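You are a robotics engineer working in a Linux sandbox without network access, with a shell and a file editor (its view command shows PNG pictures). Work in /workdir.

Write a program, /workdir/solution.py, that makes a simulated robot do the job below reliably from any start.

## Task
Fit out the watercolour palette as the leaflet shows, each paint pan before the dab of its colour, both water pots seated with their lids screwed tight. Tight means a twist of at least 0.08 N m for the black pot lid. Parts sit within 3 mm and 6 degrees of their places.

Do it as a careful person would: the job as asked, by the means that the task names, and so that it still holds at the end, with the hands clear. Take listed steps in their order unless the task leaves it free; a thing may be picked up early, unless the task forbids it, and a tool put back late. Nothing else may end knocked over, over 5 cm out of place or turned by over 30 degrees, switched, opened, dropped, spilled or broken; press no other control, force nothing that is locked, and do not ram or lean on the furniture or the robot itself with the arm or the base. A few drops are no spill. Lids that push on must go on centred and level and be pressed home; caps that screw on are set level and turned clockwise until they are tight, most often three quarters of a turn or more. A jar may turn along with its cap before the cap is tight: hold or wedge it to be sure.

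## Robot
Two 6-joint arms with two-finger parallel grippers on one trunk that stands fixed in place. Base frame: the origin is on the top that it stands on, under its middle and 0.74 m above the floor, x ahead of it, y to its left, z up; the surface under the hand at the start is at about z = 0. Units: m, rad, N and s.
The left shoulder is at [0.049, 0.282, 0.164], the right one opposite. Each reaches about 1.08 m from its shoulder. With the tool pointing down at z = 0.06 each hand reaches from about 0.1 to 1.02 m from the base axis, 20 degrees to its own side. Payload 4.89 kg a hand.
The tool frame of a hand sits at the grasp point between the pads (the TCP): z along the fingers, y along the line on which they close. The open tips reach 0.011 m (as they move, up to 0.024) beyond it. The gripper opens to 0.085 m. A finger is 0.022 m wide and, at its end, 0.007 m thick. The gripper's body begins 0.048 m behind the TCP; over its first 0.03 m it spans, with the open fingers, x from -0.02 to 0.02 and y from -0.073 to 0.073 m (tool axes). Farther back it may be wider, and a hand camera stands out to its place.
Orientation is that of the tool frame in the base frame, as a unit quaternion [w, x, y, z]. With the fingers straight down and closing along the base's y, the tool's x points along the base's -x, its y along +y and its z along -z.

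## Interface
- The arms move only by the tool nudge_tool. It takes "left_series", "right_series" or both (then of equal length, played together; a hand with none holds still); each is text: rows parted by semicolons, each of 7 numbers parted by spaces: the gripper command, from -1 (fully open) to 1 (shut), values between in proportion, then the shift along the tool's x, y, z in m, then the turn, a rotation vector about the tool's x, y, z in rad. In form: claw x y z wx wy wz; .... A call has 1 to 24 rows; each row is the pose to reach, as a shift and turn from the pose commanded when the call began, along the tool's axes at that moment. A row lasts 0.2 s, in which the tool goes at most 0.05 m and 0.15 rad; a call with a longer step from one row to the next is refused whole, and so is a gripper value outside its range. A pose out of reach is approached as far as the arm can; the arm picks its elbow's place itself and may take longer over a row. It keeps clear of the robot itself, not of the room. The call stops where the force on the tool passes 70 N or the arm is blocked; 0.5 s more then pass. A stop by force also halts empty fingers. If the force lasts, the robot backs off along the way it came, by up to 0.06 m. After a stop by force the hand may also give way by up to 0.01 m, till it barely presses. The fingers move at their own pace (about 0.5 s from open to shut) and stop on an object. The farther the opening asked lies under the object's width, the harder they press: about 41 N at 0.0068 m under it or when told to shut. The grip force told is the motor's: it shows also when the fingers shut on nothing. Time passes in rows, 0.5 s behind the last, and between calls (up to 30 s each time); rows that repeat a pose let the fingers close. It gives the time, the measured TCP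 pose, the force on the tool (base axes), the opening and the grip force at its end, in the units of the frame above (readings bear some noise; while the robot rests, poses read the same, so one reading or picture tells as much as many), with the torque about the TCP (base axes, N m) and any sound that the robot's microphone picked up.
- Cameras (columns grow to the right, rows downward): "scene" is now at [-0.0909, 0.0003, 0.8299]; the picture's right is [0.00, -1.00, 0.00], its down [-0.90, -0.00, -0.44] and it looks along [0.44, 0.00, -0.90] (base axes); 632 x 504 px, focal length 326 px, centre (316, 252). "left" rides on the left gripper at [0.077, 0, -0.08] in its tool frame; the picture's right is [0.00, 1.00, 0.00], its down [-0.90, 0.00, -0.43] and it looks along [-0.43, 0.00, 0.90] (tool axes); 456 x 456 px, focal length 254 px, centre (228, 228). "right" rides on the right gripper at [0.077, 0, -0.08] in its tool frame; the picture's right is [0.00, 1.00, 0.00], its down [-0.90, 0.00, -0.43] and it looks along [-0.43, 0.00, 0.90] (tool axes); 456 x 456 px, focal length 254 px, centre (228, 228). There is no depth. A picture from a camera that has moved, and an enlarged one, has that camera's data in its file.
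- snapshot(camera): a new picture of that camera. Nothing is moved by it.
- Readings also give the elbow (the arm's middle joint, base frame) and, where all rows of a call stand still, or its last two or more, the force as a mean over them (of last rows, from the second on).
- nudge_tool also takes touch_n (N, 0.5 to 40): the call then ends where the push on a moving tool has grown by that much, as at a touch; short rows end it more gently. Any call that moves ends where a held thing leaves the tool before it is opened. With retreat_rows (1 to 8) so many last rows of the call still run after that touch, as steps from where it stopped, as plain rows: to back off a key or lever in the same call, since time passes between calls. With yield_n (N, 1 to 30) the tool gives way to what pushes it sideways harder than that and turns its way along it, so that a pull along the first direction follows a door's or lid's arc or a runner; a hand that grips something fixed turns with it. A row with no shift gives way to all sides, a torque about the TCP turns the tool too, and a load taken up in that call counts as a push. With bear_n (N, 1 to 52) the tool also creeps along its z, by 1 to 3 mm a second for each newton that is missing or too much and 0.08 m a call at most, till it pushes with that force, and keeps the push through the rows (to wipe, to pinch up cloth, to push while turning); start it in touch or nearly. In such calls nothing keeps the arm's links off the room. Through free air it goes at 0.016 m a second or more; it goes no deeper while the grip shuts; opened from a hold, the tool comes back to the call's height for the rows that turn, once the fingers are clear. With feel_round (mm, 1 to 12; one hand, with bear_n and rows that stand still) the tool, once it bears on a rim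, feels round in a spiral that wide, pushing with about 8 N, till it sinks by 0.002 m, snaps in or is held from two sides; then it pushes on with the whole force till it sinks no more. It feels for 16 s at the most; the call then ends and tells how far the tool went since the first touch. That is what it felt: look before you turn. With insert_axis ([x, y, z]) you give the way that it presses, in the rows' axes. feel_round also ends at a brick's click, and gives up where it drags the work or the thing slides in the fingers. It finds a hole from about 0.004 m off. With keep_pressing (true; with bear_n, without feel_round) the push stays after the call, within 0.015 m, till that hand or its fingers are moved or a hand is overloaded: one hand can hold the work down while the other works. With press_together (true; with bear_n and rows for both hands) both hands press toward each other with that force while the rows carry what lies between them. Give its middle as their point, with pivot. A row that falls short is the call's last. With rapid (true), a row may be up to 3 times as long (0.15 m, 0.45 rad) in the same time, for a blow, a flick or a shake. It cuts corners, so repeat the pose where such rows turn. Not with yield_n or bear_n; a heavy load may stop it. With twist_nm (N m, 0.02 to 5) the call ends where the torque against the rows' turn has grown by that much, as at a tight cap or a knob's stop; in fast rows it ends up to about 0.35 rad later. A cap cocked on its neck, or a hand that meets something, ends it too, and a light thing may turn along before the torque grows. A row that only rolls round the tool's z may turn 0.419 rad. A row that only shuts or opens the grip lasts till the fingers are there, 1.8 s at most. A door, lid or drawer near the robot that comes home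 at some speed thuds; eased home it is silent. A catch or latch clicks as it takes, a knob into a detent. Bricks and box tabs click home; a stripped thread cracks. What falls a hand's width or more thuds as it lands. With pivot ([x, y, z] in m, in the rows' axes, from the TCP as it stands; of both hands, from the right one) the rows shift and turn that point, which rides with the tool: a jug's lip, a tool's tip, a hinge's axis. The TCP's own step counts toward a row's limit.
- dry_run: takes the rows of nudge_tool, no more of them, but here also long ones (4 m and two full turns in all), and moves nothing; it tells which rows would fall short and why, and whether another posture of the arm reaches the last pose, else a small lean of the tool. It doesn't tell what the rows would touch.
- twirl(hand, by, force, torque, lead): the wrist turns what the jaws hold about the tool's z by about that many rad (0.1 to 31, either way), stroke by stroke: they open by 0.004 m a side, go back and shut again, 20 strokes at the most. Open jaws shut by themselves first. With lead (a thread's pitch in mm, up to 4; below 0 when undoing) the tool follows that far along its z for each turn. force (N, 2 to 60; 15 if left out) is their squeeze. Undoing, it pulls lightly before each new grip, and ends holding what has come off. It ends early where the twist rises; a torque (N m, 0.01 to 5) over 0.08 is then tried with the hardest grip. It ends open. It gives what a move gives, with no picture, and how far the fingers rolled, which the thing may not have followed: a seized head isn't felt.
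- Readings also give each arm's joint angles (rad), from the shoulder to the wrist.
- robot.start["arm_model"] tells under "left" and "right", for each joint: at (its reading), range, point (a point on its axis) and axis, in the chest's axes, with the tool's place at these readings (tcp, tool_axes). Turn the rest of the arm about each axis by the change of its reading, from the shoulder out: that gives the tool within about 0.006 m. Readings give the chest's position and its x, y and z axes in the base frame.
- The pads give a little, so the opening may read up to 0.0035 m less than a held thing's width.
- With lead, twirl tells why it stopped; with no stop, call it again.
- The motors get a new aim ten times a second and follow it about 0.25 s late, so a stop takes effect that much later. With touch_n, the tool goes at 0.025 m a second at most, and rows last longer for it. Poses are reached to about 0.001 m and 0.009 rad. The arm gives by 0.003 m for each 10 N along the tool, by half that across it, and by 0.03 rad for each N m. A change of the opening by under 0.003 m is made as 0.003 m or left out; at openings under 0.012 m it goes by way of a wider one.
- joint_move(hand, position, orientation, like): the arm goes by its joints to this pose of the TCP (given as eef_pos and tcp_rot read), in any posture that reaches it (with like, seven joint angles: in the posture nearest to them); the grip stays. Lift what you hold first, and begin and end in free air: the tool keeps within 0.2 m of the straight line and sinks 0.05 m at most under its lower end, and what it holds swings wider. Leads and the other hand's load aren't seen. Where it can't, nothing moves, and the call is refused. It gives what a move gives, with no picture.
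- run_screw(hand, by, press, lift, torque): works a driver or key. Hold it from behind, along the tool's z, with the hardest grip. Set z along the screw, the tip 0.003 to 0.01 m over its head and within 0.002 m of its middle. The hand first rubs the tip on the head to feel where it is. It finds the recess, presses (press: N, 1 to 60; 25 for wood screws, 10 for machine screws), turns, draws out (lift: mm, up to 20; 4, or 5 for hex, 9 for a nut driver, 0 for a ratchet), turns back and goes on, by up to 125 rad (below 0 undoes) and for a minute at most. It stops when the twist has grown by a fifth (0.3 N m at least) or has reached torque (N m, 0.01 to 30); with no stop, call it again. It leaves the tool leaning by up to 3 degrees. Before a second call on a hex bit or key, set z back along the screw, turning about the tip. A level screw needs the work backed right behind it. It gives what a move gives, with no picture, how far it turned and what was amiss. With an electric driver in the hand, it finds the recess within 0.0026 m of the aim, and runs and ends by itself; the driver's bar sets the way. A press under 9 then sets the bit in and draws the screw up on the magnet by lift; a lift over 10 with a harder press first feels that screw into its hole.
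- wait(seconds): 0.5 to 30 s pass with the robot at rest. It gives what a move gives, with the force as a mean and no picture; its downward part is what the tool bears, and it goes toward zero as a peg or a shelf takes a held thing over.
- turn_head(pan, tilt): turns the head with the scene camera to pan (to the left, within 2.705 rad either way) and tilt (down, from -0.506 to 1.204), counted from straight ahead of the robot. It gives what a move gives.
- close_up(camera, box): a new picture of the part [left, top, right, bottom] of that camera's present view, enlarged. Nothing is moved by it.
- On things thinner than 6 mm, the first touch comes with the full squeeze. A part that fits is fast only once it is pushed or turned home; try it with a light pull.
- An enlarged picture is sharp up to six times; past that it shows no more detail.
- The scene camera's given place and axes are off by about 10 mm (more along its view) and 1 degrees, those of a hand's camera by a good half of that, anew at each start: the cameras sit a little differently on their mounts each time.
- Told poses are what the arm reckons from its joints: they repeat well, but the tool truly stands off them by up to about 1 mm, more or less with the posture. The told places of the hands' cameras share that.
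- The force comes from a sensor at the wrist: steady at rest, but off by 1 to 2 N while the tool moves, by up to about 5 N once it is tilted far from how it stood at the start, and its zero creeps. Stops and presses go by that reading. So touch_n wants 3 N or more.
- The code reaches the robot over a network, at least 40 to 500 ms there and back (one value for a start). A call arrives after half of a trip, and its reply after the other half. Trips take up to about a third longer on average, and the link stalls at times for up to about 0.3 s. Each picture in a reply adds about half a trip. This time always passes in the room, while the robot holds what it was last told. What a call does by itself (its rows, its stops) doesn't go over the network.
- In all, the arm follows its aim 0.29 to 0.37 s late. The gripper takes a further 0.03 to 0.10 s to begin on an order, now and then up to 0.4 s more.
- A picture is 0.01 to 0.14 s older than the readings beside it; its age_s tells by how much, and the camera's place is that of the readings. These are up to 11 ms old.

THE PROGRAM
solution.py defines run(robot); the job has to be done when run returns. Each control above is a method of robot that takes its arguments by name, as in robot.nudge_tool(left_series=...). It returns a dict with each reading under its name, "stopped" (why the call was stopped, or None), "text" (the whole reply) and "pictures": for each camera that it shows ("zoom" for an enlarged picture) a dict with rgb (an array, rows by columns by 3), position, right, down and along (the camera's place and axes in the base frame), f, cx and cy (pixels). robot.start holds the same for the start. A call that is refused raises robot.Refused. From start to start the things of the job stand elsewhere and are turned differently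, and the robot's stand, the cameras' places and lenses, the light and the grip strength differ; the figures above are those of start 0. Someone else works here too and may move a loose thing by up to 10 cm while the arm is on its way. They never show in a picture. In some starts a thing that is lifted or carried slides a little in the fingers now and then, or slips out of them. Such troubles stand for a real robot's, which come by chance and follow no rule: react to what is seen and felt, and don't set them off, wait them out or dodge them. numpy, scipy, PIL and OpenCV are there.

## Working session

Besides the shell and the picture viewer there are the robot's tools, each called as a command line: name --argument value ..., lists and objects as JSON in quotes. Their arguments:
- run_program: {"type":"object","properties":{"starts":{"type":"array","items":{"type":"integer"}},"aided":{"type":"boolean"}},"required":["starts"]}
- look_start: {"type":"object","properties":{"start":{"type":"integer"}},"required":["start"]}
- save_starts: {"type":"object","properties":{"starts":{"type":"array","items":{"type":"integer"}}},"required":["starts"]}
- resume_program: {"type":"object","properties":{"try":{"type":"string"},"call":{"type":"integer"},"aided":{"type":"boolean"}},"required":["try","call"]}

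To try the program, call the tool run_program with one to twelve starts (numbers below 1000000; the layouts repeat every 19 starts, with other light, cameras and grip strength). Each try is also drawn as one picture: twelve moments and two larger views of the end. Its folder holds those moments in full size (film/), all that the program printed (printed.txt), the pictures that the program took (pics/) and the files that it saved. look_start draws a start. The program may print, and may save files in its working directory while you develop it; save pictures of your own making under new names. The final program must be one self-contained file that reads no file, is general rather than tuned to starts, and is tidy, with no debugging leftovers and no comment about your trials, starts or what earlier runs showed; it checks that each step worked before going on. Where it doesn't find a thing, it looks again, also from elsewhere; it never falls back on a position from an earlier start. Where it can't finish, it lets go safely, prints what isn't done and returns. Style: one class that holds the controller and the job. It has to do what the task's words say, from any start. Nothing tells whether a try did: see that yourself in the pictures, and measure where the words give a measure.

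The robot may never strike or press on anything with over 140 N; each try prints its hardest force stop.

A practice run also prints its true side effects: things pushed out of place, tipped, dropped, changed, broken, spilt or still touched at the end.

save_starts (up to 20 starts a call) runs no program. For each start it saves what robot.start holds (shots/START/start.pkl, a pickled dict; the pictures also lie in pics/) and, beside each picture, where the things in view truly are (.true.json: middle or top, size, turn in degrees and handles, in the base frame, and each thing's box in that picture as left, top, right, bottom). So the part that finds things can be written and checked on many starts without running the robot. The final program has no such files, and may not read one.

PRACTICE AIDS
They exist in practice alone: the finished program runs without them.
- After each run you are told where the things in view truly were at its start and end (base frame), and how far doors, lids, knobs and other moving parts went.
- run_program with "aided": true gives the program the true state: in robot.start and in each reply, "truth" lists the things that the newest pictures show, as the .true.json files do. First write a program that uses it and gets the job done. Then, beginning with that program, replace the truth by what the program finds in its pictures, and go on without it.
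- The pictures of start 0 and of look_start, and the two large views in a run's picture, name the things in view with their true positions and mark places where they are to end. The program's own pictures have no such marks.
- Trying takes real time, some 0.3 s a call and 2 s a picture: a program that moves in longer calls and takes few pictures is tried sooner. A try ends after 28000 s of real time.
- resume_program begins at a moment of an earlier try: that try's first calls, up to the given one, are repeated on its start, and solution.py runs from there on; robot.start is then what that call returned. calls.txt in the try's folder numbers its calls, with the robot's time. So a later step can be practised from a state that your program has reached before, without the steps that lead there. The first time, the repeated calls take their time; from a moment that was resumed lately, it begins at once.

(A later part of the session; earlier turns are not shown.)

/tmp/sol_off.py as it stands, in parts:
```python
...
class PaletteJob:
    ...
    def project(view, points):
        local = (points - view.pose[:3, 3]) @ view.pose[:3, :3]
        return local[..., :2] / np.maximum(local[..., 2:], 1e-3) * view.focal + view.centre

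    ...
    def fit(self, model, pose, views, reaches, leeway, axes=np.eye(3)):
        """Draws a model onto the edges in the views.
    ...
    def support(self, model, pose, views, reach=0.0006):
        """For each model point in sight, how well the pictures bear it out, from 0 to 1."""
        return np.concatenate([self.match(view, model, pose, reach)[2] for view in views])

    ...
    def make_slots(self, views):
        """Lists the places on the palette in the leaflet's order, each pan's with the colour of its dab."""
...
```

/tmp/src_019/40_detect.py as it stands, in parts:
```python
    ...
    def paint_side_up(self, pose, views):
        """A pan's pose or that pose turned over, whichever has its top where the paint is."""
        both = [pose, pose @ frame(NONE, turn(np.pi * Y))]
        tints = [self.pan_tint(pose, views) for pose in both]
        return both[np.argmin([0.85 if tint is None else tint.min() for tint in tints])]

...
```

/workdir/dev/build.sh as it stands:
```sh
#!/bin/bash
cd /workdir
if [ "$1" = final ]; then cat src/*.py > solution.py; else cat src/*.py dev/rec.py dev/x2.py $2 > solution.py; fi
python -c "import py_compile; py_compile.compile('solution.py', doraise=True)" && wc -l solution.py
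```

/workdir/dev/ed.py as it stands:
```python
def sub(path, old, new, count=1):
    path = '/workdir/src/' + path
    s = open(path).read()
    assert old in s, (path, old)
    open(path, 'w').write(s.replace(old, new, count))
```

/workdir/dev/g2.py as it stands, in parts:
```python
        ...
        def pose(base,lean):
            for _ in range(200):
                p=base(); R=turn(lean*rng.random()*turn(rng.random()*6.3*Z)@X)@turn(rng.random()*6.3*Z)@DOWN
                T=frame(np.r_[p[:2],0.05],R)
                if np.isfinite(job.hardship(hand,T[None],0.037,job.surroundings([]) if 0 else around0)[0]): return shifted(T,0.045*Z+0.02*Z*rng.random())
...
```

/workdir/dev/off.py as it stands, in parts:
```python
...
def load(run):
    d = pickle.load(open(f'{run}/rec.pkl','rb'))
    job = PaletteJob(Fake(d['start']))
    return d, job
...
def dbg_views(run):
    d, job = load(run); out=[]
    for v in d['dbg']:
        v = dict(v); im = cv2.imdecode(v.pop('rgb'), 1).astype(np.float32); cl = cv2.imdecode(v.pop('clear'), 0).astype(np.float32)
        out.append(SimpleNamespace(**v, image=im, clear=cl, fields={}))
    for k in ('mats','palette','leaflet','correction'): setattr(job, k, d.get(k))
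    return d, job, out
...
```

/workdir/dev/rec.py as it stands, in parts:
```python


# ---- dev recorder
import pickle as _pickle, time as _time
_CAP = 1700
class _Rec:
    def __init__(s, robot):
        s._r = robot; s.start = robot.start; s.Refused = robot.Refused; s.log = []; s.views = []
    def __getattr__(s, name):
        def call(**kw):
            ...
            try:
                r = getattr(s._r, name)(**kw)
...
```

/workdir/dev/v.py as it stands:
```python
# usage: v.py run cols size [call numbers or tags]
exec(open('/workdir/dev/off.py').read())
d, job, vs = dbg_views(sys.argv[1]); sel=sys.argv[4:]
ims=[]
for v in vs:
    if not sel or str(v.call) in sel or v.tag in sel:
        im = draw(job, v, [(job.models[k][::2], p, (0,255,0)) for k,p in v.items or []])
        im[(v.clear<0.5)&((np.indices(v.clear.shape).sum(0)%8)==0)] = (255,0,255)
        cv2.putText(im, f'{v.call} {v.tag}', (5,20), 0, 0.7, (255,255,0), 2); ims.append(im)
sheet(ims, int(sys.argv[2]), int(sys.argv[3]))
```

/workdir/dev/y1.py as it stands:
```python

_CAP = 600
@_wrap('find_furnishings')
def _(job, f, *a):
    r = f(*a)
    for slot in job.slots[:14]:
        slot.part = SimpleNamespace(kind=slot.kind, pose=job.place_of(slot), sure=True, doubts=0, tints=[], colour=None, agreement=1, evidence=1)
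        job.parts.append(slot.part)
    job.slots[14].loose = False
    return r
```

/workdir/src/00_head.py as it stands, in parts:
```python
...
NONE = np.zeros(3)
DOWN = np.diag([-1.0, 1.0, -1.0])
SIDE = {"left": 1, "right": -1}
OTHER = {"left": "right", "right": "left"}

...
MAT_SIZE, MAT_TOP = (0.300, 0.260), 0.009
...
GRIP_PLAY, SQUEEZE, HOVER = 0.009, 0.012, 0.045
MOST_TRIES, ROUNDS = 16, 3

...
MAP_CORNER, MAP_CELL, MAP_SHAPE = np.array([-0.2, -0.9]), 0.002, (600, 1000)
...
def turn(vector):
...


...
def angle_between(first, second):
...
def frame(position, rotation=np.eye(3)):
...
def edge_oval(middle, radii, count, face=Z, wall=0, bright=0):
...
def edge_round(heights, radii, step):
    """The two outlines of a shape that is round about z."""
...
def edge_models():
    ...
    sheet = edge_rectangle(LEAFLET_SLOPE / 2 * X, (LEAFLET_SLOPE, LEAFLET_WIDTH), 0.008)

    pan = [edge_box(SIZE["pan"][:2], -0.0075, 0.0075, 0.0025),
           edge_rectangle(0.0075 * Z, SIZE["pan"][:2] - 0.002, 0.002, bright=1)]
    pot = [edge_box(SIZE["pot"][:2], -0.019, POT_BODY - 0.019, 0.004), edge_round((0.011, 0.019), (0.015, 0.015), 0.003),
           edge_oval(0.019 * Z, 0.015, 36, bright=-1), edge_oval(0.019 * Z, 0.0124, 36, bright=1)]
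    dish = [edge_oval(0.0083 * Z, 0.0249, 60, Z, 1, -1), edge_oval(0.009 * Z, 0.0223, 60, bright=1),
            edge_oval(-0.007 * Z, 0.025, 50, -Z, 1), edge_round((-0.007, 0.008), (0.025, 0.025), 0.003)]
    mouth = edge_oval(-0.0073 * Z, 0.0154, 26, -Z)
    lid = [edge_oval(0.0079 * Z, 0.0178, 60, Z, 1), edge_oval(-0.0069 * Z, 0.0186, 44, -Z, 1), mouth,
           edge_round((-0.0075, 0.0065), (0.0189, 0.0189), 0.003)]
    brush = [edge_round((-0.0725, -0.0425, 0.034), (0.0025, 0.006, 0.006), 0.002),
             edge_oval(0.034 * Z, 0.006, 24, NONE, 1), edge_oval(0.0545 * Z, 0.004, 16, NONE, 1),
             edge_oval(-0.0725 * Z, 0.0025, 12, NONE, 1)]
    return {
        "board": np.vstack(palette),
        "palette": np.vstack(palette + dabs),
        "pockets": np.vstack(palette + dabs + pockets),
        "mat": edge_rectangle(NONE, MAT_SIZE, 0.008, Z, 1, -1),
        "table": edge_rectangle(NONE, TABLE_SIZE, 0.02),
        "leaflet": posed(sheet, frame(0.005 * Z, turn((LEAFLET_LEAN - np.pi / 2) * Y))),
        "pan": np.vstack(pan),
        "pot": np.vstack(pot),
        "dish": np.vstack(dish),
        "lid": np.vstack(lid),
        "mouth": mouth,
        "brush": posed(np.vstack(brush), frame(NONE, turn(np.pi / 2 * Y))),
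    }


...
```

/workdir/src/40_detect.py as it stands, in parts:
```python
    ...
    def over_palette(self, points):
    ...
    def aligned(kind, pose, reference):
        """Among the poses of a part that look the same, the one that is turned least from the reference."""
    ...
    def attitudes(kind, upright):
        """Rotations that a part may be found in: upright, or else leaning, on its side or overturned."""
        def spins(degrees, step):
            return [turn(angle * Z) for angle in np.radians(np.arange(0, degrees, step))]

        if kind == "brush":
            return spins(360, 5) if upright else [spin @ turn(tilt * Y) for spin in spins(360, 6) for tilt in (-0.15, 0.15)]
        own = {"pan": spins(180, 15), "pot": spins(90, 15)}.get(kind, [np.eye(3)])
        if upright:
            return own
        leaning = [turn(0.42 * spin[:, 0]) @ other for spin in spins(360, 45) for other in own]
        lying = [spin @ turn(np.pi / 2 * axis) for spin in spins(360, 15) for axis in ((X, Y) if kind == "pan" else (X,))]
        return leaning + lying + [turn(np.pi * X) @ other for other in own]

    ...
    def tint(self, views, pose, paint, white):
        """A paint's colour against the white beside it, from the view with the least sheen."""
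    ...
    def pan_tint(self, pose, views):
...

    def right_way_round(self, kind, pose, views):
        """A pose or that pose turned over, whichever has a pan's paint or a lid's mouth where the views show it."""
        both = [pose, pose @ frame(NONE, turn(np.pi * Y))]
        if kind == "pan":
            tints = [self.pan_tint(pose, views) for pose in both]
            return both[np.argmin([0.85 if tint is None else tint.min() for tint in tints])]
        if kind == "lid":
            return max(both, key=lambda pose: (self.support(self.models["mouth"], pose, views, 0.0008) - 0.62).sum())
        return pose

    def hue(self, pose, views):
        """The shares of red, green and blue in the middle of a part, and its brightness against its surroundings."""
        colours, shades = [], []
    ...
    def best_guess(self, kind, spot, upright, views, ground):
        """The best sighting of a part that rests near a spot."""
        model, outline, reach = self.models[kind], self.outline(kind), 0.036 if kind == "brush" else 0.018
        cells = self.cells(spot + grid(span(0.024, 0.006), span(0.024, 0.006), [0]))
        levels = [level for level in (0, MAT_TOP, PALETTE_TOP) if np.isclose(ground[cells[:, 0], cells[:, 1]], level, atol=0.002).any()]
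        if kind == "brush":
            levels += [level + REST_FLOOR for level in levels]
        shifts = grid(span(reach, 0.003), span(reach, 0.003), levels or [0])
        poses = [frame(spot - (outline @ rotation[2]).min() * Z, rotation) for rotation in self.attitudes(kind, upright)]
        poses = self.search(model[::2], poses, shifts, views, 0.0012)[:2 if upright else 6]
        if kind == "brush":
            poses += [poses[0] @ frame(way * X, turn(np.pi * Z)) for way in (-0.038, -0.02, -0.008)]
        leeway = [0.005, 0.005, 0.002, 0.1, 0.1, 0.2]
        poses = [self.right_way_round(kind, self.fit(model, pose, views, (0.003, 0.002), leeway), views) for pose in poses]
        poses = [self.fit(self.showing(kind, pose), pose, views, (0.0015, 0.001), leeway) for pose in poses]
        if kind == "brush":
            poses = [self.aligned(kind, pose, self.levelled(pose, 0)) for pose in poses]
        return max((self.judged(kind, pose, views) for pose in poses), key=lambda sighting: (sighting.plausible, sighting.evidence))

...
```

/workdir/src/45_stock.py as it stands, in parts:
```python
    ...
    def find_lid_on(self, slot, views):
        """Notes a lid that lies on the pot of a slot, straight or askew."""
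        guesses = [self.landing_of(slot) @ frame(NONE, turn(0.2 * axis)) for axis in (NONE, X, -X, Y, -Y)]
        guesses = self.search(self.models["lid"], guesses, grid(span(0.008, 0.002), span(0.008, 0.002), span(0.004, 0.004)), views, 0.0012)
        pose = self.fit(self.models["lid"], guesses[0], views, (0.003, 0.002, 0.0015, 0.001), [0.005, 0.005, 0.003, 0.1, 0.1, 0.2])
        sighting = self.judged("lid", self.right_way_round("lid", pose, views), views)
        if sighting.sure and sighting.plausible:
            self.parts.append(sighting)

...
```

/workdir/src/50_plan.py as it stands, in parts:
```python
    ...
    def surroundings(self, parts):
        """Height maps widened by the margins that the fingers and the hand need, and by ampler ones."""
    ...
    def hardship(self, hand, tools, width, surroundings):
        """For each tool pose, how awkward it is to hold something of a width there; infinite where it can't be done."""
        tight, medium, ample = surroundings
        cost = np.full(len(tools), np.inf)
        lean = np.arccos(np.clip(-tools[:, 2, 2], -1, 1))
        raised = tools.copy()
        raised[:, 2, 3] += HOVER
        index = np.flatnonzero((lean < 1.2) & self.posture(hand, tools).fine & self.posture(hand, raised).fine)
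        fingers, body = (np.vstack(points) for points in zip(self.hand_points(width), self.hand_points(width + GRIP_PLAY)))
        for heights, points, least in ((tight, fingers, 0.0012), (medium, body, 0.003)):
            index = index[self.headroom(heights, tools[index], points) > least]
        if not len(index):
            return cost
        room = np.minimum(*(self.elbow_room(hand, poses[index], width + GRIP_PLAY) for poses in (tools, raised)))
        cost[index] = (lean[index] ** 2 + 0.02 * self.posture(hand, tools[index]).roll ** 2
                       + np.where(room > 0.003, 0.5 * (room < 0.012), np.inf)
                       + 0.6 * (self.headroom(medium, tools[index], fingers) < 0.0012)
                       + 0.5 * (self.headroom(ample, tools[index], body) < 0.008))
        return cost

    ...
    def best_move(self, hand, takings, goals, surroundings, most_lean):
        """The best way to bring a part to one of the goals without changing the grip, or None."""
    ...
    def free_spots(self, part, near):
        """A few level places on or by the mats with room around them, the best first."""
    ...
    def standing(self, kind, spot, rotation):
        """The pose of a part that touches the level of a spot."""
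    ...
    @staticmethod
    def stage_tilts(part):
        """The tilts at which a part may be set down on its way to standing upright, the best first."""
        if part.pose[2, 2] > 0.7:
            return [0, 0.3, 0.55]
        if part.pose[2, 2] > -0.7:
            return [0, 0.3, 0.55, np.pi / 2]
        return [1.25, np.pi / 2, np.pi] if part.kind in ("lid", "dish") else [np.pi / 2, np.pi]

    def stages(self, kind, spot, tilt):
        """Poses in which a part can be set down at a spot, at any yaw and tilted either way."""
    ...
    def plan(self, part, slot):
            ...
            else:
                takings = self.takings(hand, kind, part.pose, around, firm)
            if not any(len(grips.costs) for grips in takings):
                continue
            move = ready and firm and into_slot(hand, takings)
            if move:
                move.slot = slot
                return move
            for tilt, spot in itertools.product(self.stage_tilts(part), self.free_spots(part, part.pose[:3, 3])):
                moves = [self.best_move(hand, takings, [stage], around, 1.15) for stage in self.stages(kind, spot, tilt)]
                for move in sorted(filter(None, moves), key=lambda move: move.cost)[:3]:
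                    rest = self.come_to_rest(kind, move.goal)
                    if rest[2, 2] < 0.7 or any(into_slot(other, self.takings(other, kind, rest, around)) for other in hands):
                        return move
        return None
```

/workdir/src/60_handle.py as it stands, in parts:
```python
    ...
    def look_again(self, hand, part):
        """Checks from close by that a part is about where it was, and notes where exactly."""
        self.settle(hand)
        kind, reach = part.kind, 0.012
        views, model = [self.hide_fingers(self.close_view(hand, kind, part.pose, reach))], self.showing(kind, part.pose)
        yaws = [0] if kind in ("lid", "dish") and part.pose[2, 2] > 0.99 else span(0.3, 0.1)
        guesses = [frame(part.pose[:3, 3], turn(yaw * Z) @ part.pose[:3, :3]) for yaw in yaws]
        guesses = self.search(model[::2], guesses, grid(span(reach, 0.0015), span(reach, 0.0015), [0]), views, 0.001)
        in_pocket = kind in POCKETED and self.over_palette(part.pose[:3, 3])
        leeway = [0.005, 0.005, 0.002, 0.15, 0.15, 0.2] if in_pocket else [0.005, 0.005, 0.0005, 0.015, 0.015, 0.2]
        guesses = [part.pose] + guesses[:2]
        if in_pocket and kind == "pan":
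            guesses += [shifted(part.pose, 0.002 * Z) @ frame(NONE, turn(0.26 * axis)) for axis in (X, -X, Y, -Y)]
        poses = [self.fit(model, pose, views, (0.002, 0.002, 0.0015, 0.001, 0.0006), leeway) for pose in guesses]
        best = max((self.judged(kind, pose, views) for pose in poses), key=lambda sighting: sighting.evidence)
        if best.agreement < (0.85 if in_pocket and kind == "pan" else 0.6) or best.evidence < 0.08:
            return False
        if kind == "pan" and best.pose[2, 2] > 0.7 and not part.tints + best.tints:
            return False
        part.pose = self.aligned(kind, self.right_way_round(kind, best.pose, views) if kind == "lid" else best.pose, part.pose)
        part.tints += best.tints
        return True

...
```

```bash
cd /workdir; cut -c1-230 runs/021_start108/log.txt | head -120
```

```text
  740 #5 find_palette 0.93
  763 #23 calibrate left 4
  784 #42 calibrate right 4
  797 #63 STOCK [ 0.33 -0.34  0.01] r0.22 views 3 cpu 16 gone [] new 5 [] missing {'lid': np.int64(1)}
  828 #86 STOCK [0.35 0.29 0.01] r0.22 views 3 cpu 1 gone [] new 1 ['lid@[309  92  45] tilt 0 ag 0.94 ev 0.17'] missing {}
  828 #86 PLAN lid of water pot 2 try 1 lid@[ 328 -240   17] tilt 5 right cost 0.52 w 0.037 lean 5/0 
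  837 #92   again ag 0.87 d[-1.35  3.08 -0.08] r[ -28.6 -175.8   17. ]
  837 #92   pick FAILED
  837 #92 PLAN lid of water pot 2 try 2 lid@[ 326 -237   17] tilt 174 right cost 2.25 w 0.037 lean 52/40 STAGE [ 0.35 -0.25  0.03] tilt 90
  842 #96   again ag 0.98 d[-0.34 -0.78  0.02] r[-0.5 -1.6  0.2]
  852 #104   held ag [0.74 0.83 0.82 0.78 0.81 0.86] d[-0.    0.38  2.17] r[ 0.  19.2  0.1]
  852 #104 PLAN lid of water pot 2 try 3 lid@[ 326 -238   17] tilt 174 right cost 0.29 w 0.037 lean 32/31 STAGE [ 0.35 -0.25  0.02] tilt 180
  857 #108   held ag [0.83 0.86 0.88 0.83 0.65 0.63] d[-0.    0.1  -2.08] r[  0.  -13.1   0. ]
  857 #108 PLAN lid of water pot 2 try 4 lid@[ 326 -238   17] tilt 174 right cost 1.17 w 0.037 lean 45/46 STAGE [ 0.35 -0.25  0.03] tilt 90
  862 #112   held ag [0.84 0.81 0.79 0.81 0.8  0.73] d[-0.    0.1   0.01] r[ 0.  -0.4  0. ]
  868 #115   press d[-0.03 -0.18  0.51] r[-0.  -0.1  0.1] F [ 0.  -0.4  2. ] calls 3
  872 #119   again FAILED ag 0.42 d[0. 0. 0.] r[0. 0. 0.]
  883 #140   palette ag [0.94 0.94] n 331 d[-0.45 -0.47  0.  ] r[0.  0.  0.1]
  883 #140 STOCK [ 0.35 -0.25  0.01] r0.13 views 3 cpu 1 gone [] new 1 ['lid@[ 380 -263   13] tilt 175 ag 0.85 ev 0.24'] missing {}
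  883 #140 PLAN lid of water pot 2 try 5 lid@[ 380 -263   13] tilt 175 right cost 0.81 w 0.037 lean 5/10 STAGE [ 0.38 -0.26  0.02] tilt 180 cpu 1.5
  891 #145   again ag 0.97 d[0.31 1.34 0.25] r[-0.7  0.5 -0.1]
  900 #153   held ag [0.63 0.63 0.68 0.74 0.76 0.74] d[ 0.01  0.11 -0.06] r[0.1 1.8 0. ]
  905 #156   press d[ 0.15  0.24 -2.22] r[-0.1 -0.3 -0.2] F [-0.3 -0.1  2.7] calls 3
  909 #160   again ag 0.96 d[-1.7   0.14  0.13] r[ 0.1  0.4 -0. ]
  909 #160 PLAN lid of water pot 2 try 6 lid@[ 379 -261   17] tilt 180 right cost 3.37 w 0.037 lean 60/50 STAGE [ 0.38 -0.26  0.03] tilt 72
  915 #165   again ag 0.98 d[ 0.18 -0.56  0.11] r[ 0.4 -0.5 -0. ]
  929 #174   held ag [0.73 0.73 0.73 0.72 0.73 0.72] d[ 0.    0.34 -0.27] r[-0.  -2.4 -0. ]
  934 #177   press d[ 0.13  0.34 -0.06] r[ 0.1 -0.   0.3] F [ 0.5 -0.2  2. ] calls 3
  939 #182   again FAILED ag 0.60 d[0. 0. 0.] r[0. 0. 0.]
  953 #203   palette ag [0.95 0.95] n 256 d[-0.3  -0.14  0.  ] r[0. 0. 0.]
  953 #203 STOCK [ 0.38 -0.26  0.01] r0.13 views 3 cpu 1 gone [] new 1 ['lid@[ 352 -275   16] tilt 177 ag 0.89 ev 0.27'] missing {}
  953 #203 PLAN lid of water pot 2 try 7 lid@[ 352 -275   16] tilt 177 right cost 3.20 w 0.037 lean 62/48 STAGE [ 0.36 -0.27  0.03] tilt 72
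  959 #207   again ag 0.98 d[-0.32  0.05  0.22] r[ 0.6 -1.2 -0.1]
  971 #215   held ag [0.78 0.78 0.78 0.74 0.74 0.74] d[-0.    0.25  0.24] r[ 0.  -2.8  0. ]
  976 #218   press d[-0.15  0.1  -0.06] r[-0.1 -0.2  0.2] F [0.1 0.1 0.6] calls 3
  980 #222   again FAILED ag 0.52 d[0. 0. 0.] r[0. 0. 0.]
  991 #243   palette ag [0.94 0.94] n 227 d[0.47 0.06 0.  ] r[ 0.   0.  -0.1]
  991 #243 STOCK [ 0.36 -0.27  0.01] r0.13 views 3 cpu 2 gone [] new 1 ['lid@[ 387 -287   16] tilt 177 ag 0.90 ev 0.26'] missing {}
  991 #243 PLAN lid of water pot 2 try 8 lid@[ 387 -287   16] tilt 177 right cost 3.34 w 0.037 lean 59/50 STAGE [ 0.39 -0.29  0.03] tilt 72
  999 #247   again ag 0.97 d[-0.6  -0.07  0.11] r[ 0.5 -0.8  0. ]
 1011 #255   held ag [0.74 0.65 0.6  0.73 0.7  0.69] d[0.01 0.15 0.56] r[-0.1 -0.4 -0.2]
 1016 #258   press d[0.07 0.13 0.03] r[-0.4  0.1  0.2] F [0.6 0.1 2. ] calls 3
 1020 #262   again FAILED ag 0.45 d[0. 0. 0.] r[0. 0. 0.]
 1034 #283   palette ag [0.99 0.51] n 119 d[-0.3   0.04  0.  ] r[0. 0. 0.]
 1034 #283 STOCK [ 0.39 -0.29  0.01] r0.13 views 3 cpu 2 gone [] new 1 ['lid@[ 361 -272   16] tilt 178 ag 0.92 ev 0.29'] missing {}
 1034 #283 PLAN lid of water pot 2 try 9 lid@[ 361 -272   16] tilt 178 right cost 2.75 w 0.037 lean 69/41 STAGE [ 0.36 -0.27  0.03] tilt 72
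 1041 #287   again ag 0.98 d[-0.81  0.08  0.04] r[-0.2 -0.5 -0. ]
 1053 #295   held ag [0.72 0.73 0.72 0.73 0.74 0.73] d[ 0.01  0.13 -0.14] r[0.  0.5 0. ]
 1058 #298   press d[ 0.36  0.18 -0.22] r[ 0.3 -0.1  0.2] F [-0.2 -0.1  2.1] calls 3
 1062 #302   again ag 0.68 d[ 9.83 14.02 -0.18] r[-1.5 -4.1 12.8]
 1062 #302 PLAN lid of water pot 2 try 10 lid@[ 371 -257   28] tilt 71 right cost 1.11 w 0.037 lean 42/30 STAGE [ 0.37 -0.26  0.02] tilt 0
 1068 #306   again FAILED ag 0.49 d[0. 0. 0.] r[0. 0. 0.]
 1080 #327   palette ag [0.93 0.93] n 320 d[0.03 0.03 0.  ] r[ 0.  0. -0.]
 1080 #327 confirm lid@[ 371 -257   28] tilt 71 None ag 0.27 n 226 d[0. 0. 0.] r[0. 0. 0.]
 1080 #327 STOCK [ 0.37 -0.26  0.01] r0.13 views 3 cpu 2 gone ['lid@[ 371 -257   28] tilt 71'] new 1 ['lid@[ 376 -238   16] tilt 178 ag 0.89 ev 0.26'] missing {}
 1080 #327   pick FAILED
 1080 #327 PLAN lid of water pot 2 try 11 lid@[ 376 -238   16] tilt 178 right cost 2.74 w 0.037 lean 68/41 STAGE [ 0.38 -0.26  0.03] tilt 72
 1087 #331   again ag 0.98 d[-0.32  0.36  0.17] r[-0.1  0.1 -0. ]
 1100 #339   held ag [0.78 0.78 0.71 0.74 0.74 0.71] d[0.01 0.14 0.1 ] r[-0.   1.9 -0. ]
 1105 #342   press d[-0.29 -0.17 -0.13] r[ 0.2 -0.3 -0.2] F [-0.3  0.3  1.2] calls 3
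 1109 #346   again ag 0.80 d[ 9.59 10.01 -0.28] r[-1.  -2.5  8.1]
 1109 #346 PLAN lid of water pot 2 try 12 lid@[ 390 -251   28] tilt 71 right cost 1.10 w 0.037 lean 41/30 STAGE [ 0.39 -0.26  0.02] tilt 0
 1114 #350   again FAILED ag 0.56 d[0. 0. 0.] r[0. 0. 0.]
 1126 #371   palette ag [0.97 0.97] n 312 d[ 0.16 -0.12  0.  ] r[0. 0. 0.]
 1126 #371 confirm lid@[ 390 -251   28] tilt 71 None ag 0.34 n 192 d[0. 0. 0.] r[0. 0. 0.]
 1126 #371 STOCK [ 0.39 -0.25  0.01] r0.13 views 3 cpu 2 gone ['lid@[ 390 -251   28] tilt 71'] new 1 ['lid@[ 396 -235   14] tilt 162 ag 0.83 ev 0.24'] missing {}
 1126 #371   pick FAILED
 1126 #371 PLAN lid of water pot 2 try 13 lid@[ 396 -235   14] tilt 162 right cost 2.10 w 0.037 lean 23/50 STAGE [ 0.4  -0.26  0.03] tilt 90
 1134 #375   again ag 0.74 d[0.16 0.06 0.13] r[151.1  63.9 -50.6]
 1134 #375   pick FAILED
 1134 #375 PLAN lid of water pot 2 try 14 lid@[ 396 -235   14] tilt 17 right cost 0.81 w 0.037 lean 7/10 
 1138 #379   again ag 0.82 d[-0.08 -0.93  0.  ] r[-4.9 -6.7  2.4]
 1138 #379   pick FAILED
 1138 #379 PLAN lid of water pot 2 try 15 lid@[ 396 -236   14] tilt 17 right cost 0.82 w 0.037 lean 7/10 
 1141 #383   again ag 0.76 d[0.48 0.99 0.06] r[-1.2 -4.7  1.4]
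 1151 #391   held ag [0.57 0.83 0.85 0.65 0.72 0.76] d[-0.01  0.16 -1.83] r[ -0.1 -18.8   0. ]
 1151 #392   palette ag [0.74 0.72] n 153 d[0.6  0.99 0.  ] r[ 0.   0.  -0.1]
 1151 #392 PLAN lid of water pot 2 try 16 lid@[ 396 -235   14] tilt 16 right cost 0.02 w 0.037 lean 25/9 
 1156 #397   held ag [0.73 0.76 0.73 0.71 0.78 0.74] d[-0.01  0.04  0.14] r[-0.1  0.1 -0. ]
 1156 #398   palette ag [0.78 0.78] n 214 d[-0.58 -0.61  0.  ] r[ 0.  0. -0.]
 1162 #402   push 1.8s d[ 0.   0.3 -0.5] r[ 0.1 -0.2 -0. ] []
 1180 #404   FEEL 17.0s d[ 0.7 -2.7 -0.5] r[ 0.2 -0.4 -1. ] ['the right tool went since the first touch: [0.0007, -0.0026, -0.0005]']
 1182 #406   press FAILED d[-0.3  -2.13  5.7 ] r[ 0.2 -0.6 -0.6] F [1.1 0.1 8.7] calls 8
 1208 #435   palette ag [0.96 0.96] n 238 d[-0.7  -1.43  0.  ] r[0.  0.  0.1]
 1208 #435 STOCK [0.38 0.21 0.01] r0.13 views 3 cpu 1 gone [] new 1 ['lid@[377 211  16] tilt 177 ag 0.85 ev 0.25'] missing {}
 1208 #435 PLAN red brush try 1 brush@[ 217 -334   22] tilt 0 right cost 0.13 w 0.012 lean 14/14 
 1218 #441   again ag 0.97 d[ 0.19 -0.15 -0.13] r[ 0.5  0.  -0.3]
 1232 #450   held ag [0.7  0.74 0.7  0.68 0.69 0.68] d[-0.01 -0.49  2.68] r[-0.  -3.   0.4]
 1232 #451   palette ag [0.95 0.95] n 122 d[0.69 1.58 0.  ] r[0.  0.  0.1]
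 1237 #454   press d[ 0.84  0.09 -1.6 ] r[-0.2 -0.  -0.1] F [ 3.1 -0.5  2. ] calls 3
 1241 #458   again ag 0.96 d[-1.22  0.09 -0.35] r[-0.7  0.  -0.3]
 1241 #459   palette ag [0.83 0.83] n 183 d[0.19 0.09 0.  ] r[ 0.   0.  -0.1]
 1241 #459 PLAN blue brush try 1 brush@[ 268 -348   23] tilt 0 right cost 0.13 w 0.012 lean 14/14 
 1249 #464   again ag 0.95 d[ 0.11  0.2  -0.18] r[ 0.7  0.  -0.2]
 1263 #473   held ag [0.68 0.69 0.68 0.73 0.73 0.75] d[-0.   -0.35 -0.16] r[-0.   0.4  0.6]
 1263 #474   palette ag [0.98 0.98] n 37 d[ 0.05 -0.33  0.  ] r[0. 0. 0.]
 1268 #477   press d[0.06 0.4  0.08] r[-0.1 -0.3  0.1] F [0.2 0.1 0.2] calls 3
 1272 #481   again ag 0.94 d[-0.11  1.17 -0.32] r[-0.4  0.   0.1]
 1272 #482   palette ag [0.83 0.83] n 131 d[0.22 0.26 0.  ] r[ 0.   0.  -0.1]
 1272 #482 PLAN mixing dish 1 try 1 dish@[ 442 -461   18] tilt 0 right cost 0.65 w 0.05 lean 0/0 
 1278 #486   again ag 0.71 d[ 0.88 -0.07  0.18] r[0.1 0.3 0. ]
 1288 #494   held ag [0.47 0.53 0.54 0.64 0.62 0.63] d[ 2.23  0.22 -1.87] r[ 0.1 -0.7 -0. ]
 1288 #495   palette ag [0.86 0.86] n 82 d[-0.34  0.02  0.  ] r[ 0.  0. -0.]
 1296 #499   push 1.8s d[ 0.2 -0.3 -2.2] r[ 0.  -0.1  0. ] []
 1309 #501   FEEL 12.1s d[-1.4 -0.6 -2.3] r[-0.  -0.3  0.7] ['the right tool went since the first touch: [-0.0015, -0.0005, -0.0022]']
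 1311 #503   press d[-0.94 -1.12  1.4 ] r[-0.1 -0.5  0.8] F [0.2 0.7 1.3] calls 8
 1315 #507   again ag 0.88 d[ 0.83  0.99 -0.48] r[-0.3  0.2 -0. ]
 1315 #508   palette ag [0.74 0.74] n 114 d[0.16 0.02 0.  ] r[0. 0. 0.]
 1315 #508 PLAN mixing dish 2 try 1 dish@[ 349 -464   18] tilt 0 right cost 0.65 w 0.05 lean 0/0 
 1321 #513   again ag 0.82 d[0.79 0.42 0.07] r[ 0.3  0.  -0. ]
 1332 #521   held ag [0.53 0.53 0.32 0.62 0.62 0.62] d[0.01 0.06 0.19] r[-0.2 -0.1 -0. ]
 1332 #522   palette ag [0.86 0.86] n 54 d[0.32 0.4  0.  ] r[0.  0.  0.1]
 1339 #526   push 1.7s d[-0.2 -0.2 -3. ] r[-0.4  0.1  0.1] []
 1340 #527   press d[-0.09 -0.18 -1.48] r[-0.3  0.1 -0. ] F [-0.3 -0.9  2.8] calls 5
 1344 #531   again ag 0.91 d[-0.26  0.06 -0.64] r[-0.1  0.4  0. ]
 1344 #532   palette ag [0.94 0.32] n 55 d[-0.23 -0.31  0.  ] r[ 0.   0.  -0.2]
 1344 #532 ROUND tries [0, 0, 0, 0, 0, 0, 0, 0, 0, 0, 0, 0, 0, 0, 1, 16, 2, 2, 2, 2]
 1356 #553   palette ag [0.95 0.95] n 1242 d[ 0.1  -0.09  0.  ] r[0. 0. 0.]
 1356 #553 STOCK [ 0.38 -0.02  0.01] r0.18 views 3 cpu 1 gone [] new 0 [] missing {}
 1356 #553 PLAN lid of water pot 2 try 1 lid@[377 211  16] tilt 177 right cost 1.96 w 0.037 lean 38/50 STAGE [0.38 0.22 0.03] tilt 90
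```

```bash
cd /workdir; export OMP_NUM_THREADS=1 OPENBLAS_NUM_THREADS=1; python dev/v.py runs/021_start108 4 340 96 104 108 112 119 174 182 302 346 375 383 391
```

```text
(no output)
```

View /tmp/v.png

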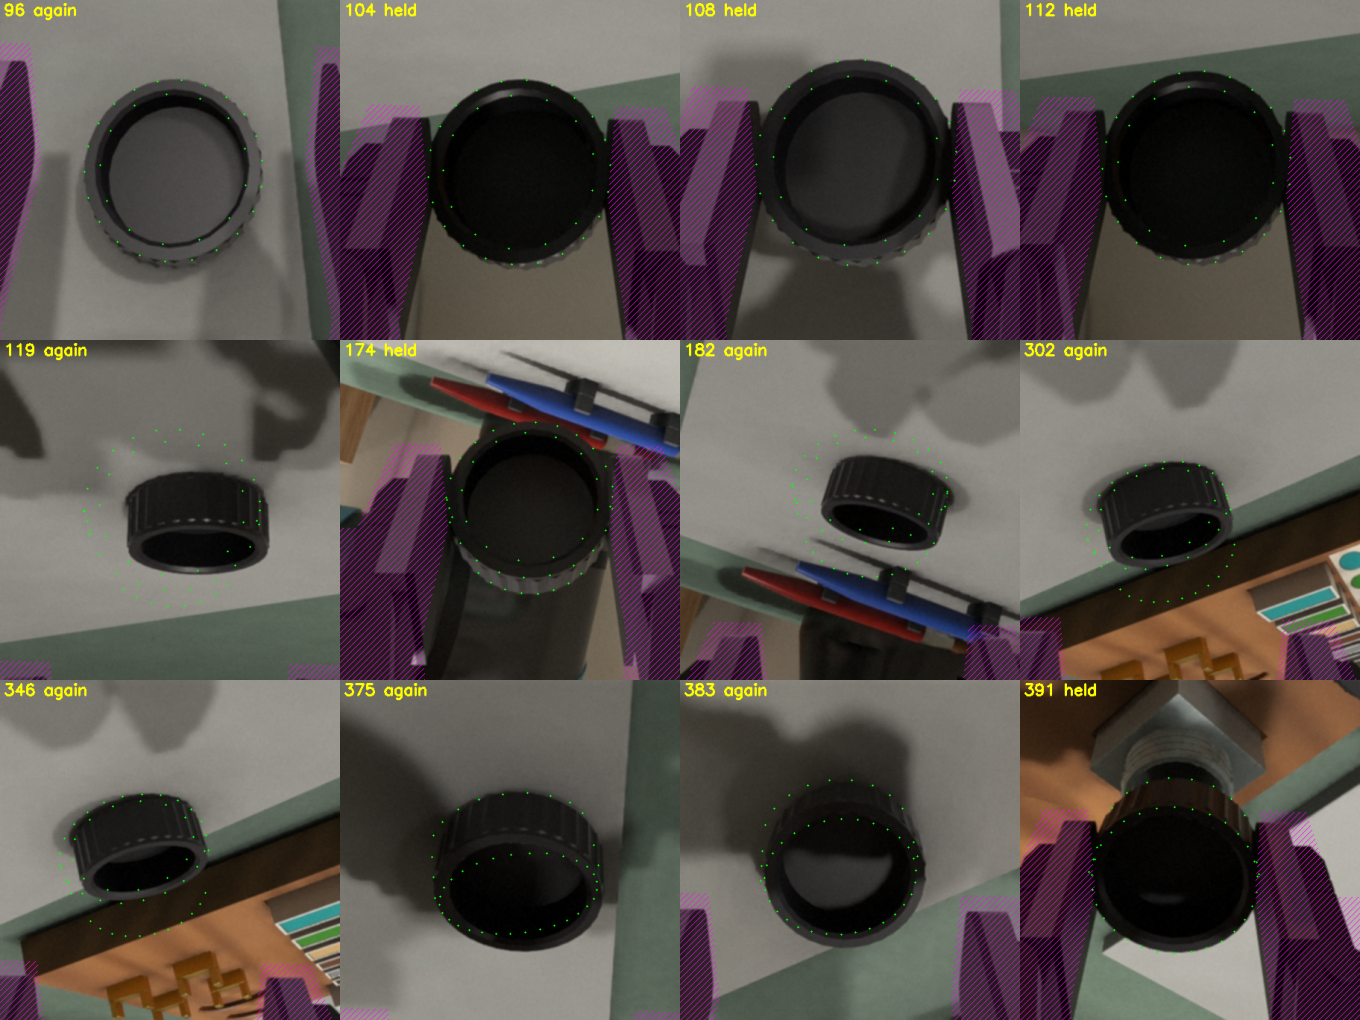

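```bash
cd /workdir; export OMP_NUM_THREADS=1 OPENBLAS_NUM_THREADS=1; sed -i 's/np.flatnonzero((lean < 1.2)/np.flatnonzero((lean < MOST_LEAN)/' src/50_plan.py; sed -i 's/^MOST_TRIES, ROUNDS = 16, 3/MOST_LEAN = 1.25\nMOST_TRIES, ROUNDS = 16, 3/' src/00_head.py; cat > dev/l6.py <<'E'
exec(open('/workdir/dev/off.py').read())
d,job,vs=dbg_views('runs/019_start108'); job.make_slots([]); job.walls=pickle.load(open('/tmp/walls.pkl','rb'))[108%19]
job.cradles=d['cradles']; job.parts=[p for p in d['parts'] if job.over_palette(p.pose[:3,3])]
for kind in ('lid',):
  for xy in ((0.327,-0.238),(0.25,-0.3),(0.4,-0.35),(0.42,-0.44),(0.3,0.25),(0.4,0.3)):
    part=SimpleNamespace(kind=kind,pose=job.standing(kind,np.r_[xy,MAT_TOP],turn(np.pi*Y)),tints=[],colour=None)
    around=job.surroundings(job.parts); hand='right' if xy[1]<0 else 'left'
    takings=job.takings(hand,kind,part.pose,around,True)
    for h in (0.0,0.015,0.025,0.035):
      out=[]
      for tilt in (0.7,0.78,0.87,0.95):
        best=None
        for spot in job.free_spots(part,part.pose[:3,3])[:3]:
            m=job.best_move(hand,takings,job.stages(kind,spot+h*Z,tilt),around,1.25)
            if m and (not best or m.cost<best.cost): best=m
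        lean=lambda T: np.degrees(angle_between(-T[:3,2],Z))
        out.append(f"{np.degrees(tilt):.0f}:"+(f"{best.cost:.1f} {lean(part.pose@best.grip):.0f}/{lean(best.goal@best.grip):.0f}" if best else '-'))
      print(kind,xy,h,out)
E
python dev/l6.py
```

```text
lid (0.327, -0.238) 0.0 ['40:-', '45:-', '50:-', '54:-']
lid (0.327, -0.238) 0.015 ['40:-', '45:-', '50:-', '54:3.9 70/57']
lid (0.327, -0.238) 0.025 ['40:-', '45:-', '50:4.0 70/62', '54:2.4 70/57']
lid (0.327, -0.238) 0.035 ['40:-', '45:-', '50:2.6 70/62', '54:2.4 70/57']
lid (0.25, -0.3) 0.0 ['40:-', '45:-', '50:-', '54:-']
lid (0.25, -0.3) 0.015 ['40:-', '45:-', '50:-', '54:-']
lid (0.25, -0.3) 0.025 ['40:-', '45:-', '50:-', '54:-']
lid (0.25, -0.3) 0.035 ['40:-', '45:-', '50:-', '54:-']
lid (0.4, -0.35) 0.0 ['40:-', '45:-', '50:-', '54:-']
lid (0.4, -0.35) 0.015 ['40:-', '45:-', '50:-', '54:2.4 70/56']
lid (0.4, -0.35) 0.025 ['40:-', '45:-', '50:3.1 70/60', '54:2.3 70/56']
lid (0.4, -0.35) 0.035 ['40:-', '45:-', '50:2.5 70/60', '54:2.3 70/56']
lid (0.42, -0.44) 0.0 ['40:-', '45:-', '50:-', '54:-']
lid (0.42, -0.44) 0.015 ['40:-', '45:-', '50:-', '54:2.6 70/56']
lid (0.42, -0.44) 0.025 ['40:-', '45:-', '50:3.3 70/60', '54:2.4 70/57']
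lid (0.42, -0.44) 0.035 ['40:-', '45:-', '50:2.6 70/62', '54:2.4 70/57']
lid (0.3, 0.25) 0.0 ['40:-', '45:-', '50:-', '54:-']
lid (0.3, 0.25) 0.015 ['40:-', '45:-', '50:-', '54:2.6 70/56']
lid (0.3, 0.25) 0.025 ['40:-', '45:-', '50:3.3 70/60', '54:2.4 70/57']
lid (0.3, 0.25) 0.035 ['40:-', '45:3.5 70/65', '50:2.6 70/62', '54:2.3 70/57']
lid (0.4, 0.3) 0.0 ['40:-', '45:-', '50:-', '54:-']
lid (0.4, 0.3) 0.015 ['40:-', '45:-', '50:-', '54:2.3 70/56']
lid (0.4, 0.3) 0.025 ['40:-', '45:-', '50:3.0 70/60', '54:2.2 70/56']
lid (0.4, 0.3) 0.035 ['40:-', '45:3.2 70/65', '50:2.5 70/60', '54:2.2 70/56']
```

```bash
cd /workdir; export OMP_NUM_THREADS=1 OPENBLAS_NUM_THREADS=1; python - <<'E'
exec(open('/workdir/dev/ed.py').read())
sub('50_plan.py','''    def stage_tilts(part):
        """The tilts at which a part may be set down on its way to standing upright, the best first."""
        if part.pose[2, 2] > 0.7:
            return [0, 0.3, 0.55]
        if part.pose[2, 2] > -0.7:
            return [0, 0.3, 0.55, np.pi / 2]
        return [1.25, np.pi / 2, np.pi] if part.kind in ("lid", "dish") else [np.pi / 2, np.pi]
''','''    def stage_ways(part):
        """The tilts and heights at which a part may be let go on its way to standing upright, the best first.

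        A lid doesn't stand on its rim, so an overturned one is turned on past it and let go a little above the mat.
        """
        if part.pose[2, 2] < -0.7:
            return [(0.87, 0.026) if part.kind == "lid" else (np.pi / 2, 0), (np.pi, 0)]
        return [(0, 0), (0.3, 0), (0.55, 0)] + [(np.pi / 2, 0)] * int(part.pose[2, 2] < 0.7)
''')
sub('50_plan.py','''            for tilt, spot in itertools.product(self.stage_tilts(part), self.free_spots(part, part.pose[:3, 3])):
                moves = [self.best_move(hand, takings, [stage], around, 1.15) for stage in self.stages(kind, spot, tilt)]
''','''            for (tilt, height), spot in itertools.product(self.stage_ways(part), self.free_spots(part, part.pose[:3, 3])):
                moves = [self.best_move(hand, takings, [stage], around, 1.15) for stage in self.stages(kind, spot + height * Z, tilt)]
''')
sub('40_detect.py','''    def right_way_round(self, kind, pose, views):
        """A pose or that pose turned over, whichever has a pan's paint or a lid's mouth where the views show it."""
        both = [pose, pose @ frame(NONE, turn(np.pi * Y))]
        if kind == "pan":
            tints = [self.pan_tint(pose, views) for pose in both]
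            return both[np.argmin([0.85 if tint is None else tint.min() for tint in tints])]
        if kind == "lid":
            return max(both, key=lambda pose: (self.support(self.models["mouth"], pose, views, 0.0008) - 0.62).sum())
        return pose
''','''    def paint_side_up(self, pose, views):
        """A pan's pose or that pose turned over, whichever has its top where the paint is."""
        both = [pose, pose @ TURNED_OVER]
        tints = [self.pan_tint(pose, views) for pose in both]
        return both[np.argmin([0.85 if tint is None else tint.min() for tint in tints])]
''')
sub('40_detect.py','''        poses = [self.right_way_round(kind, self.fit(model, pose, views, (0.003, 0.002), leeway), views) for pose in poses]
''','''        if kind == "lid":
            poses += [pose @ TURNED_OVER for pose in poses]
        poses = [self.fit(model, pose, views, (0.003, 0.002), leeway) for pose in poses]
        if kind == "pan":
            poses = [self.paint_side_up(pose, views) for pose in poses]
''')
sub('40_detect.py','''        leeway = [0.005, 0.005, 0.002, 0.1, 0.1, 0.2]
        if kind == "lid":
            poses += [pose @ TURNED_OVER for pose in poses]
''','''        if kind == "lid":
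            poses += [pose @ TURNED_OVER for pose in poses]
        leeway = [0.005, 0.005, 0.002, 0.1, 0.1, 0.2]
''')
sub('00_head.py','DOWN = np.diag([-1.0, 1.0, -1.0])\n','DOWN = np.diag([-1.0, 1.0, -1.0])\nTURNED_OVER = np.diag([-1.0, 1.0, -1.0, 1.0])\n')
sub('00_head.py','''    mouth = edge_oval(-0.0073 * Z, 0.0154, 26, -Z)
    lid = [edge_oval(0.0079 * Z, 0.0178, 60, Z, 1), edge_oval(-0.0069 * Z, 0.0186, 44, -Z, 1), mouth,
           edge_round((-0.0075, 0.0065), (0.0189, 0.0189), 0.003)]
''','''    lid = [edge_oval(0.0079 * Z, 0.0178, 60, Z, 1), edge_oval(-0.0069 * Z, 0.0186, 44, -Z, 1),
           edge_oval(-0.0073 * Z, 0.0154, 30, -Z), edge_round((-0.0075, 0.0065), (0.0189, 0.0189), 0.003)]
''')
sub('00_head.py','''        "mouth": mouth,
''','')
sub('60_handle.py','self.aligned(kind, self.right_way_round(kind, best.pose, views) if kind == "lid" else best.pose, part.pose)','self.aligned(kind, best.pose, part.pose)')
sub('60_handle.py','''        if in_pocket and kind == "pan":
            guesses +=''','''        if kind == "lid":
            guesses += [guess @ TURNED_OVER for guess in guesses]
        if in_pocket and kind == "pan":
            guesses +=''')
sub('45_stock.py','''        pose = self.fit(self.models["lid"], guesses[0], views, (0.003, 0.002, 0.0015, 0.001), [0.005, 0.005, 0.003, 0.1, 0.1, 0.2])
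        sighting = self.judged("lid", self.right_way_round("lid", pose, views), views)
        if sighting.sure and sighting.plausible:
''','''        poses = [self.fit(self.models["lid"], guess, views, (0.003, 0.002, 0.0015, 0.001), [0.005, 0.005, 0.003, 0.1, 0.1, 0.2])
                 for guess in (guesses[0], guesses[0] @ TURNED_OVER)]
        sighting = max((self.judged("lid", pose, views) for pose in poses), key=lambda sighting: sighting.evidence)
        if sighting.sure and sighting.plausible:
''')
E
cat > dev/l5.py <<'E'
exec(open('/workdir/dev/off.py').read())
cases=pickle.load(open('/tmp/lids.pkl','rb')); d,job,vs=dbg_views('runs/021_start108')
ground=np.full(MAP_SHAPE,MAT_TOP,np.float32); job.palette=frame((2,2,0))
rng=np.random.default_rng(0); R=[]
orig=job.judged; seen=[]
def judged(*a):
    s=orig(*a); seen.append(s); return s
job.judged=judged
def both(): 
    r=[max([s.evidence for s in seen if w*s.pose[2,2]>0.5],default=0) for w in (1,-1)]; seen.clear(); return r
def again(pose,views):
    job.settle=lambda h:None; job.close_view=lambda *a:views[0]; job.hide_fingers=lambda v:v
    part=SimpleNamespace(kind='lid',pose=pose,tints=[]); return job.look_again('right',part),part.pose
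for run,p,st,near in cases:
    for v in st+near: v.fields={}
    s=job.best_guess('lid',p[:3,3]*(1,1,0)+np.r_[rng.uniform(-0.01,0.01,2),0],True,st,ground)
    row=[np.degrees(angle_between(s.pose[:3,2],Z)),s.agreement]+both()
    if near: ok,q=again(p,near); row+=[q[2,2]]+both()
    R.append(row)
R=np.array(R); print('upright: max tilt',R[:,0].max(),'min ag',R[:,1].min(),'min ev',R[:,2].min(),'min margin',(R[:,2]-R[:,3]).min(),'| close',R[:,4].min(),(R[:,5]-R[:,6]).min())
st=[v for v in vs if v.tag=='stock']
for k in range(0,len(st),3):
    lids=[p for kd,p in st[k].items if kd=='lid' and p[2,3]<0.03]
    if not lids or np.abs(job.project(st[k],lids[0][:3,3])-456).max()>420: continue
    for j in range(2):
        s=job.best_guess('lid',lids[0][:3,3]*(1,1,0)+np.r_[rng.uniform(-0.01,0.01,2),0],True,st[k:k+3],ground)
        print(st[k].call,s.pose[:3,3],round(np.degrees(angle_between(s.pose[:3,2],Z))),round(float(s.agreement),2),np.round(both(),2))
for v in vs:
    if v.tag=='again' and v.call in (92,96,145,160,165,207,247,287,331,375,379,383):
        p=v.items[0][1]; ok,q=again(frame((*p[:2,3],0.0165)),[v]); print(v.call,ok,q[2,2].round(2),np.round(both(),2))
E
python dev/l5.py
```

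```text
upright: max tilt 3.8629392098362163 min ag 0.8846997618675232 min ev 0.2471001148223877 min margin 0.09340696036815643 | close 0.9998262340107078 0.06531964242458344
49 [ 0.3267 -0.2402  0.016 ] 2 0.77 [0.17 0.16]
49 [ 0.3263 -0.238   0.0159] 179 0.84 [0.18 0.23]
126 [ 0.3792 -0.2618  0.0158] 176 0.93 [0.22 0.29]
126 [ 0.3795 -0.263   0.0149] 2 0.85 [0.22 0.22]
189 [ 0.3523 -0.2754  0.0162] 178 0.91 [0.22 0.29]
189 [ 0.3523 -0.2754  0.016 ] 178 0.91 [0.19 0.29]
229 [ 0.3868 -0.2874  0.0164] 171 0.85 [0.23 0.24]
229 [ 0.3867 -0.2873  0.0165] 179 0.92 [0.22 0.28]
269 [ 0.3614 -0.2724  0.0156] 177 0.9 [0.17 0.27]
269 [ 0.3612 -0.2722  0.0159] 178 0.92 [0.23 0.29]
313 [ 0.376  -0.2394  0.0155] 175 0.83 [0.2  0.21]
313 [ 0.3767 -0.24    0.0157] 2 0.8 [0.2  0.16]
357 [ 0.3953 -0.234   0.0158] 178 0.89 [0.21 0.27]
357 [ 0.3952 -0.234   0.0159] 178 0.89 [0.21 0.27]
421 [0.3759 0.2111 0.0167] 179 0.96 [0.23 0.31]
421 [0.3759 0.2111 0.0167] 179 0.95 [0.21 0.31]
92 True -1.0 [0.24 0.28]
96 True -1.0 [0.16 0.22]
145 True -1.0 [0.21 0.29]
160 True -1.0 [0.19 0.28]
165 True -1.0 [0.16 0.28]
207 True -1.0 [0.22 0.28]
247 True -1.0 [0.2  0.26]
287 True -1.0 [0.22 0.3 ]
331 True -1.0 [0.2 0.3]
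375 True -1.0 [0.28 0.31]
379 True -1.0 [0.2  0.29]
383 True -1.0 [0.25 0.28]
```

```bash
cd /workdir; export OMP_NUM_THREADS=1 OPENBLAS_NUM_THREADS=1; python - <<'E'
exec(open('/workdir/dev/ed.py').read())
sub('40_detect.py','''        if kind == "lid":
            poses += [pose @ TURNED_OVER for pose in poses]
''','')
sub('40_detect.py','''own = {"pan": spins(180, 15), "pot": spins(90, 15)}.get(kind, [np.eye(3)])''','''own = {"pan": spins(180, 15), "pot": spins(90, 15), "lid": [np.eye(3), turn(np.pi * X)], "dish": [np.eye(3)]}[kind]''')
E
python dev/l5.py | head -18
```

```text
upright: max tilt 3.8629392098362163 min ag 0.8846997618675232 min ev 0.2471001148223877 min margin 0.09340696036815643 | close 0.9998262340107078 0.06531964242458344
49 [ 0.3267 -0.2402  0.016 ] 2 0.77 [0.17 0.16]
49 [ 0.3263 -0.238   0.0159] 179 0.84 [0.18 0.23]
126 [ 0.3792 -0.2618  0.0158] 176 0.93 [0.22 0.29]
126 [ 0.3792 -0.2618  0.0159] 177 0.93 [0.22 0.29]
189 [ 0.3523 -0.2754  0.0162] 178 0.91 [0.22 0.29]
189 [ 0.3523 -0.2754  0.016 ] 178 0.91 [0.19 0.29]
229 [ 0.3868 -0.2874  0.0164] 171 0.85 [0.23 0.24]
229 [ 0.3867 -0.2873  0.0165] 179 0.92 [0.22 0.28]
269 [ 0.3614 -0.2724  0.0156] 177 0.9 [0.17 0.27]
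269 [ 0.3612 -0.2722  0.0159] 178 0.92 [0.23 0.29]
313 [ 0.376  -0.2394  0.0155] 175 0.83 [0.2  0.21]
313 [ 0.3761 -0.2383  0.0162] 179 0.91 [0.2  0.28]
357 [ 0.3953 -0.234   0.0158] 178 0.89 [0.21 0.27]
357 [ 0.3952 -0.234   0.0159] 178 0.89 [0.21 0.27]
421 [0.3759 0.2111 0.0167] 179 0.96 [0.23 0.31]
421 [0.3759 0.2111 0.0167] 179 0.95 [0.21 0.31]
92 True -1.0 [0.24 0.28]
```

```bash
cd /workdir; sed -i 's/_CAP = 600/_CAP = 230/' dev/y1.py; dev/build.sh dev dev/y1.py
```

```text
1860 solution.py
```

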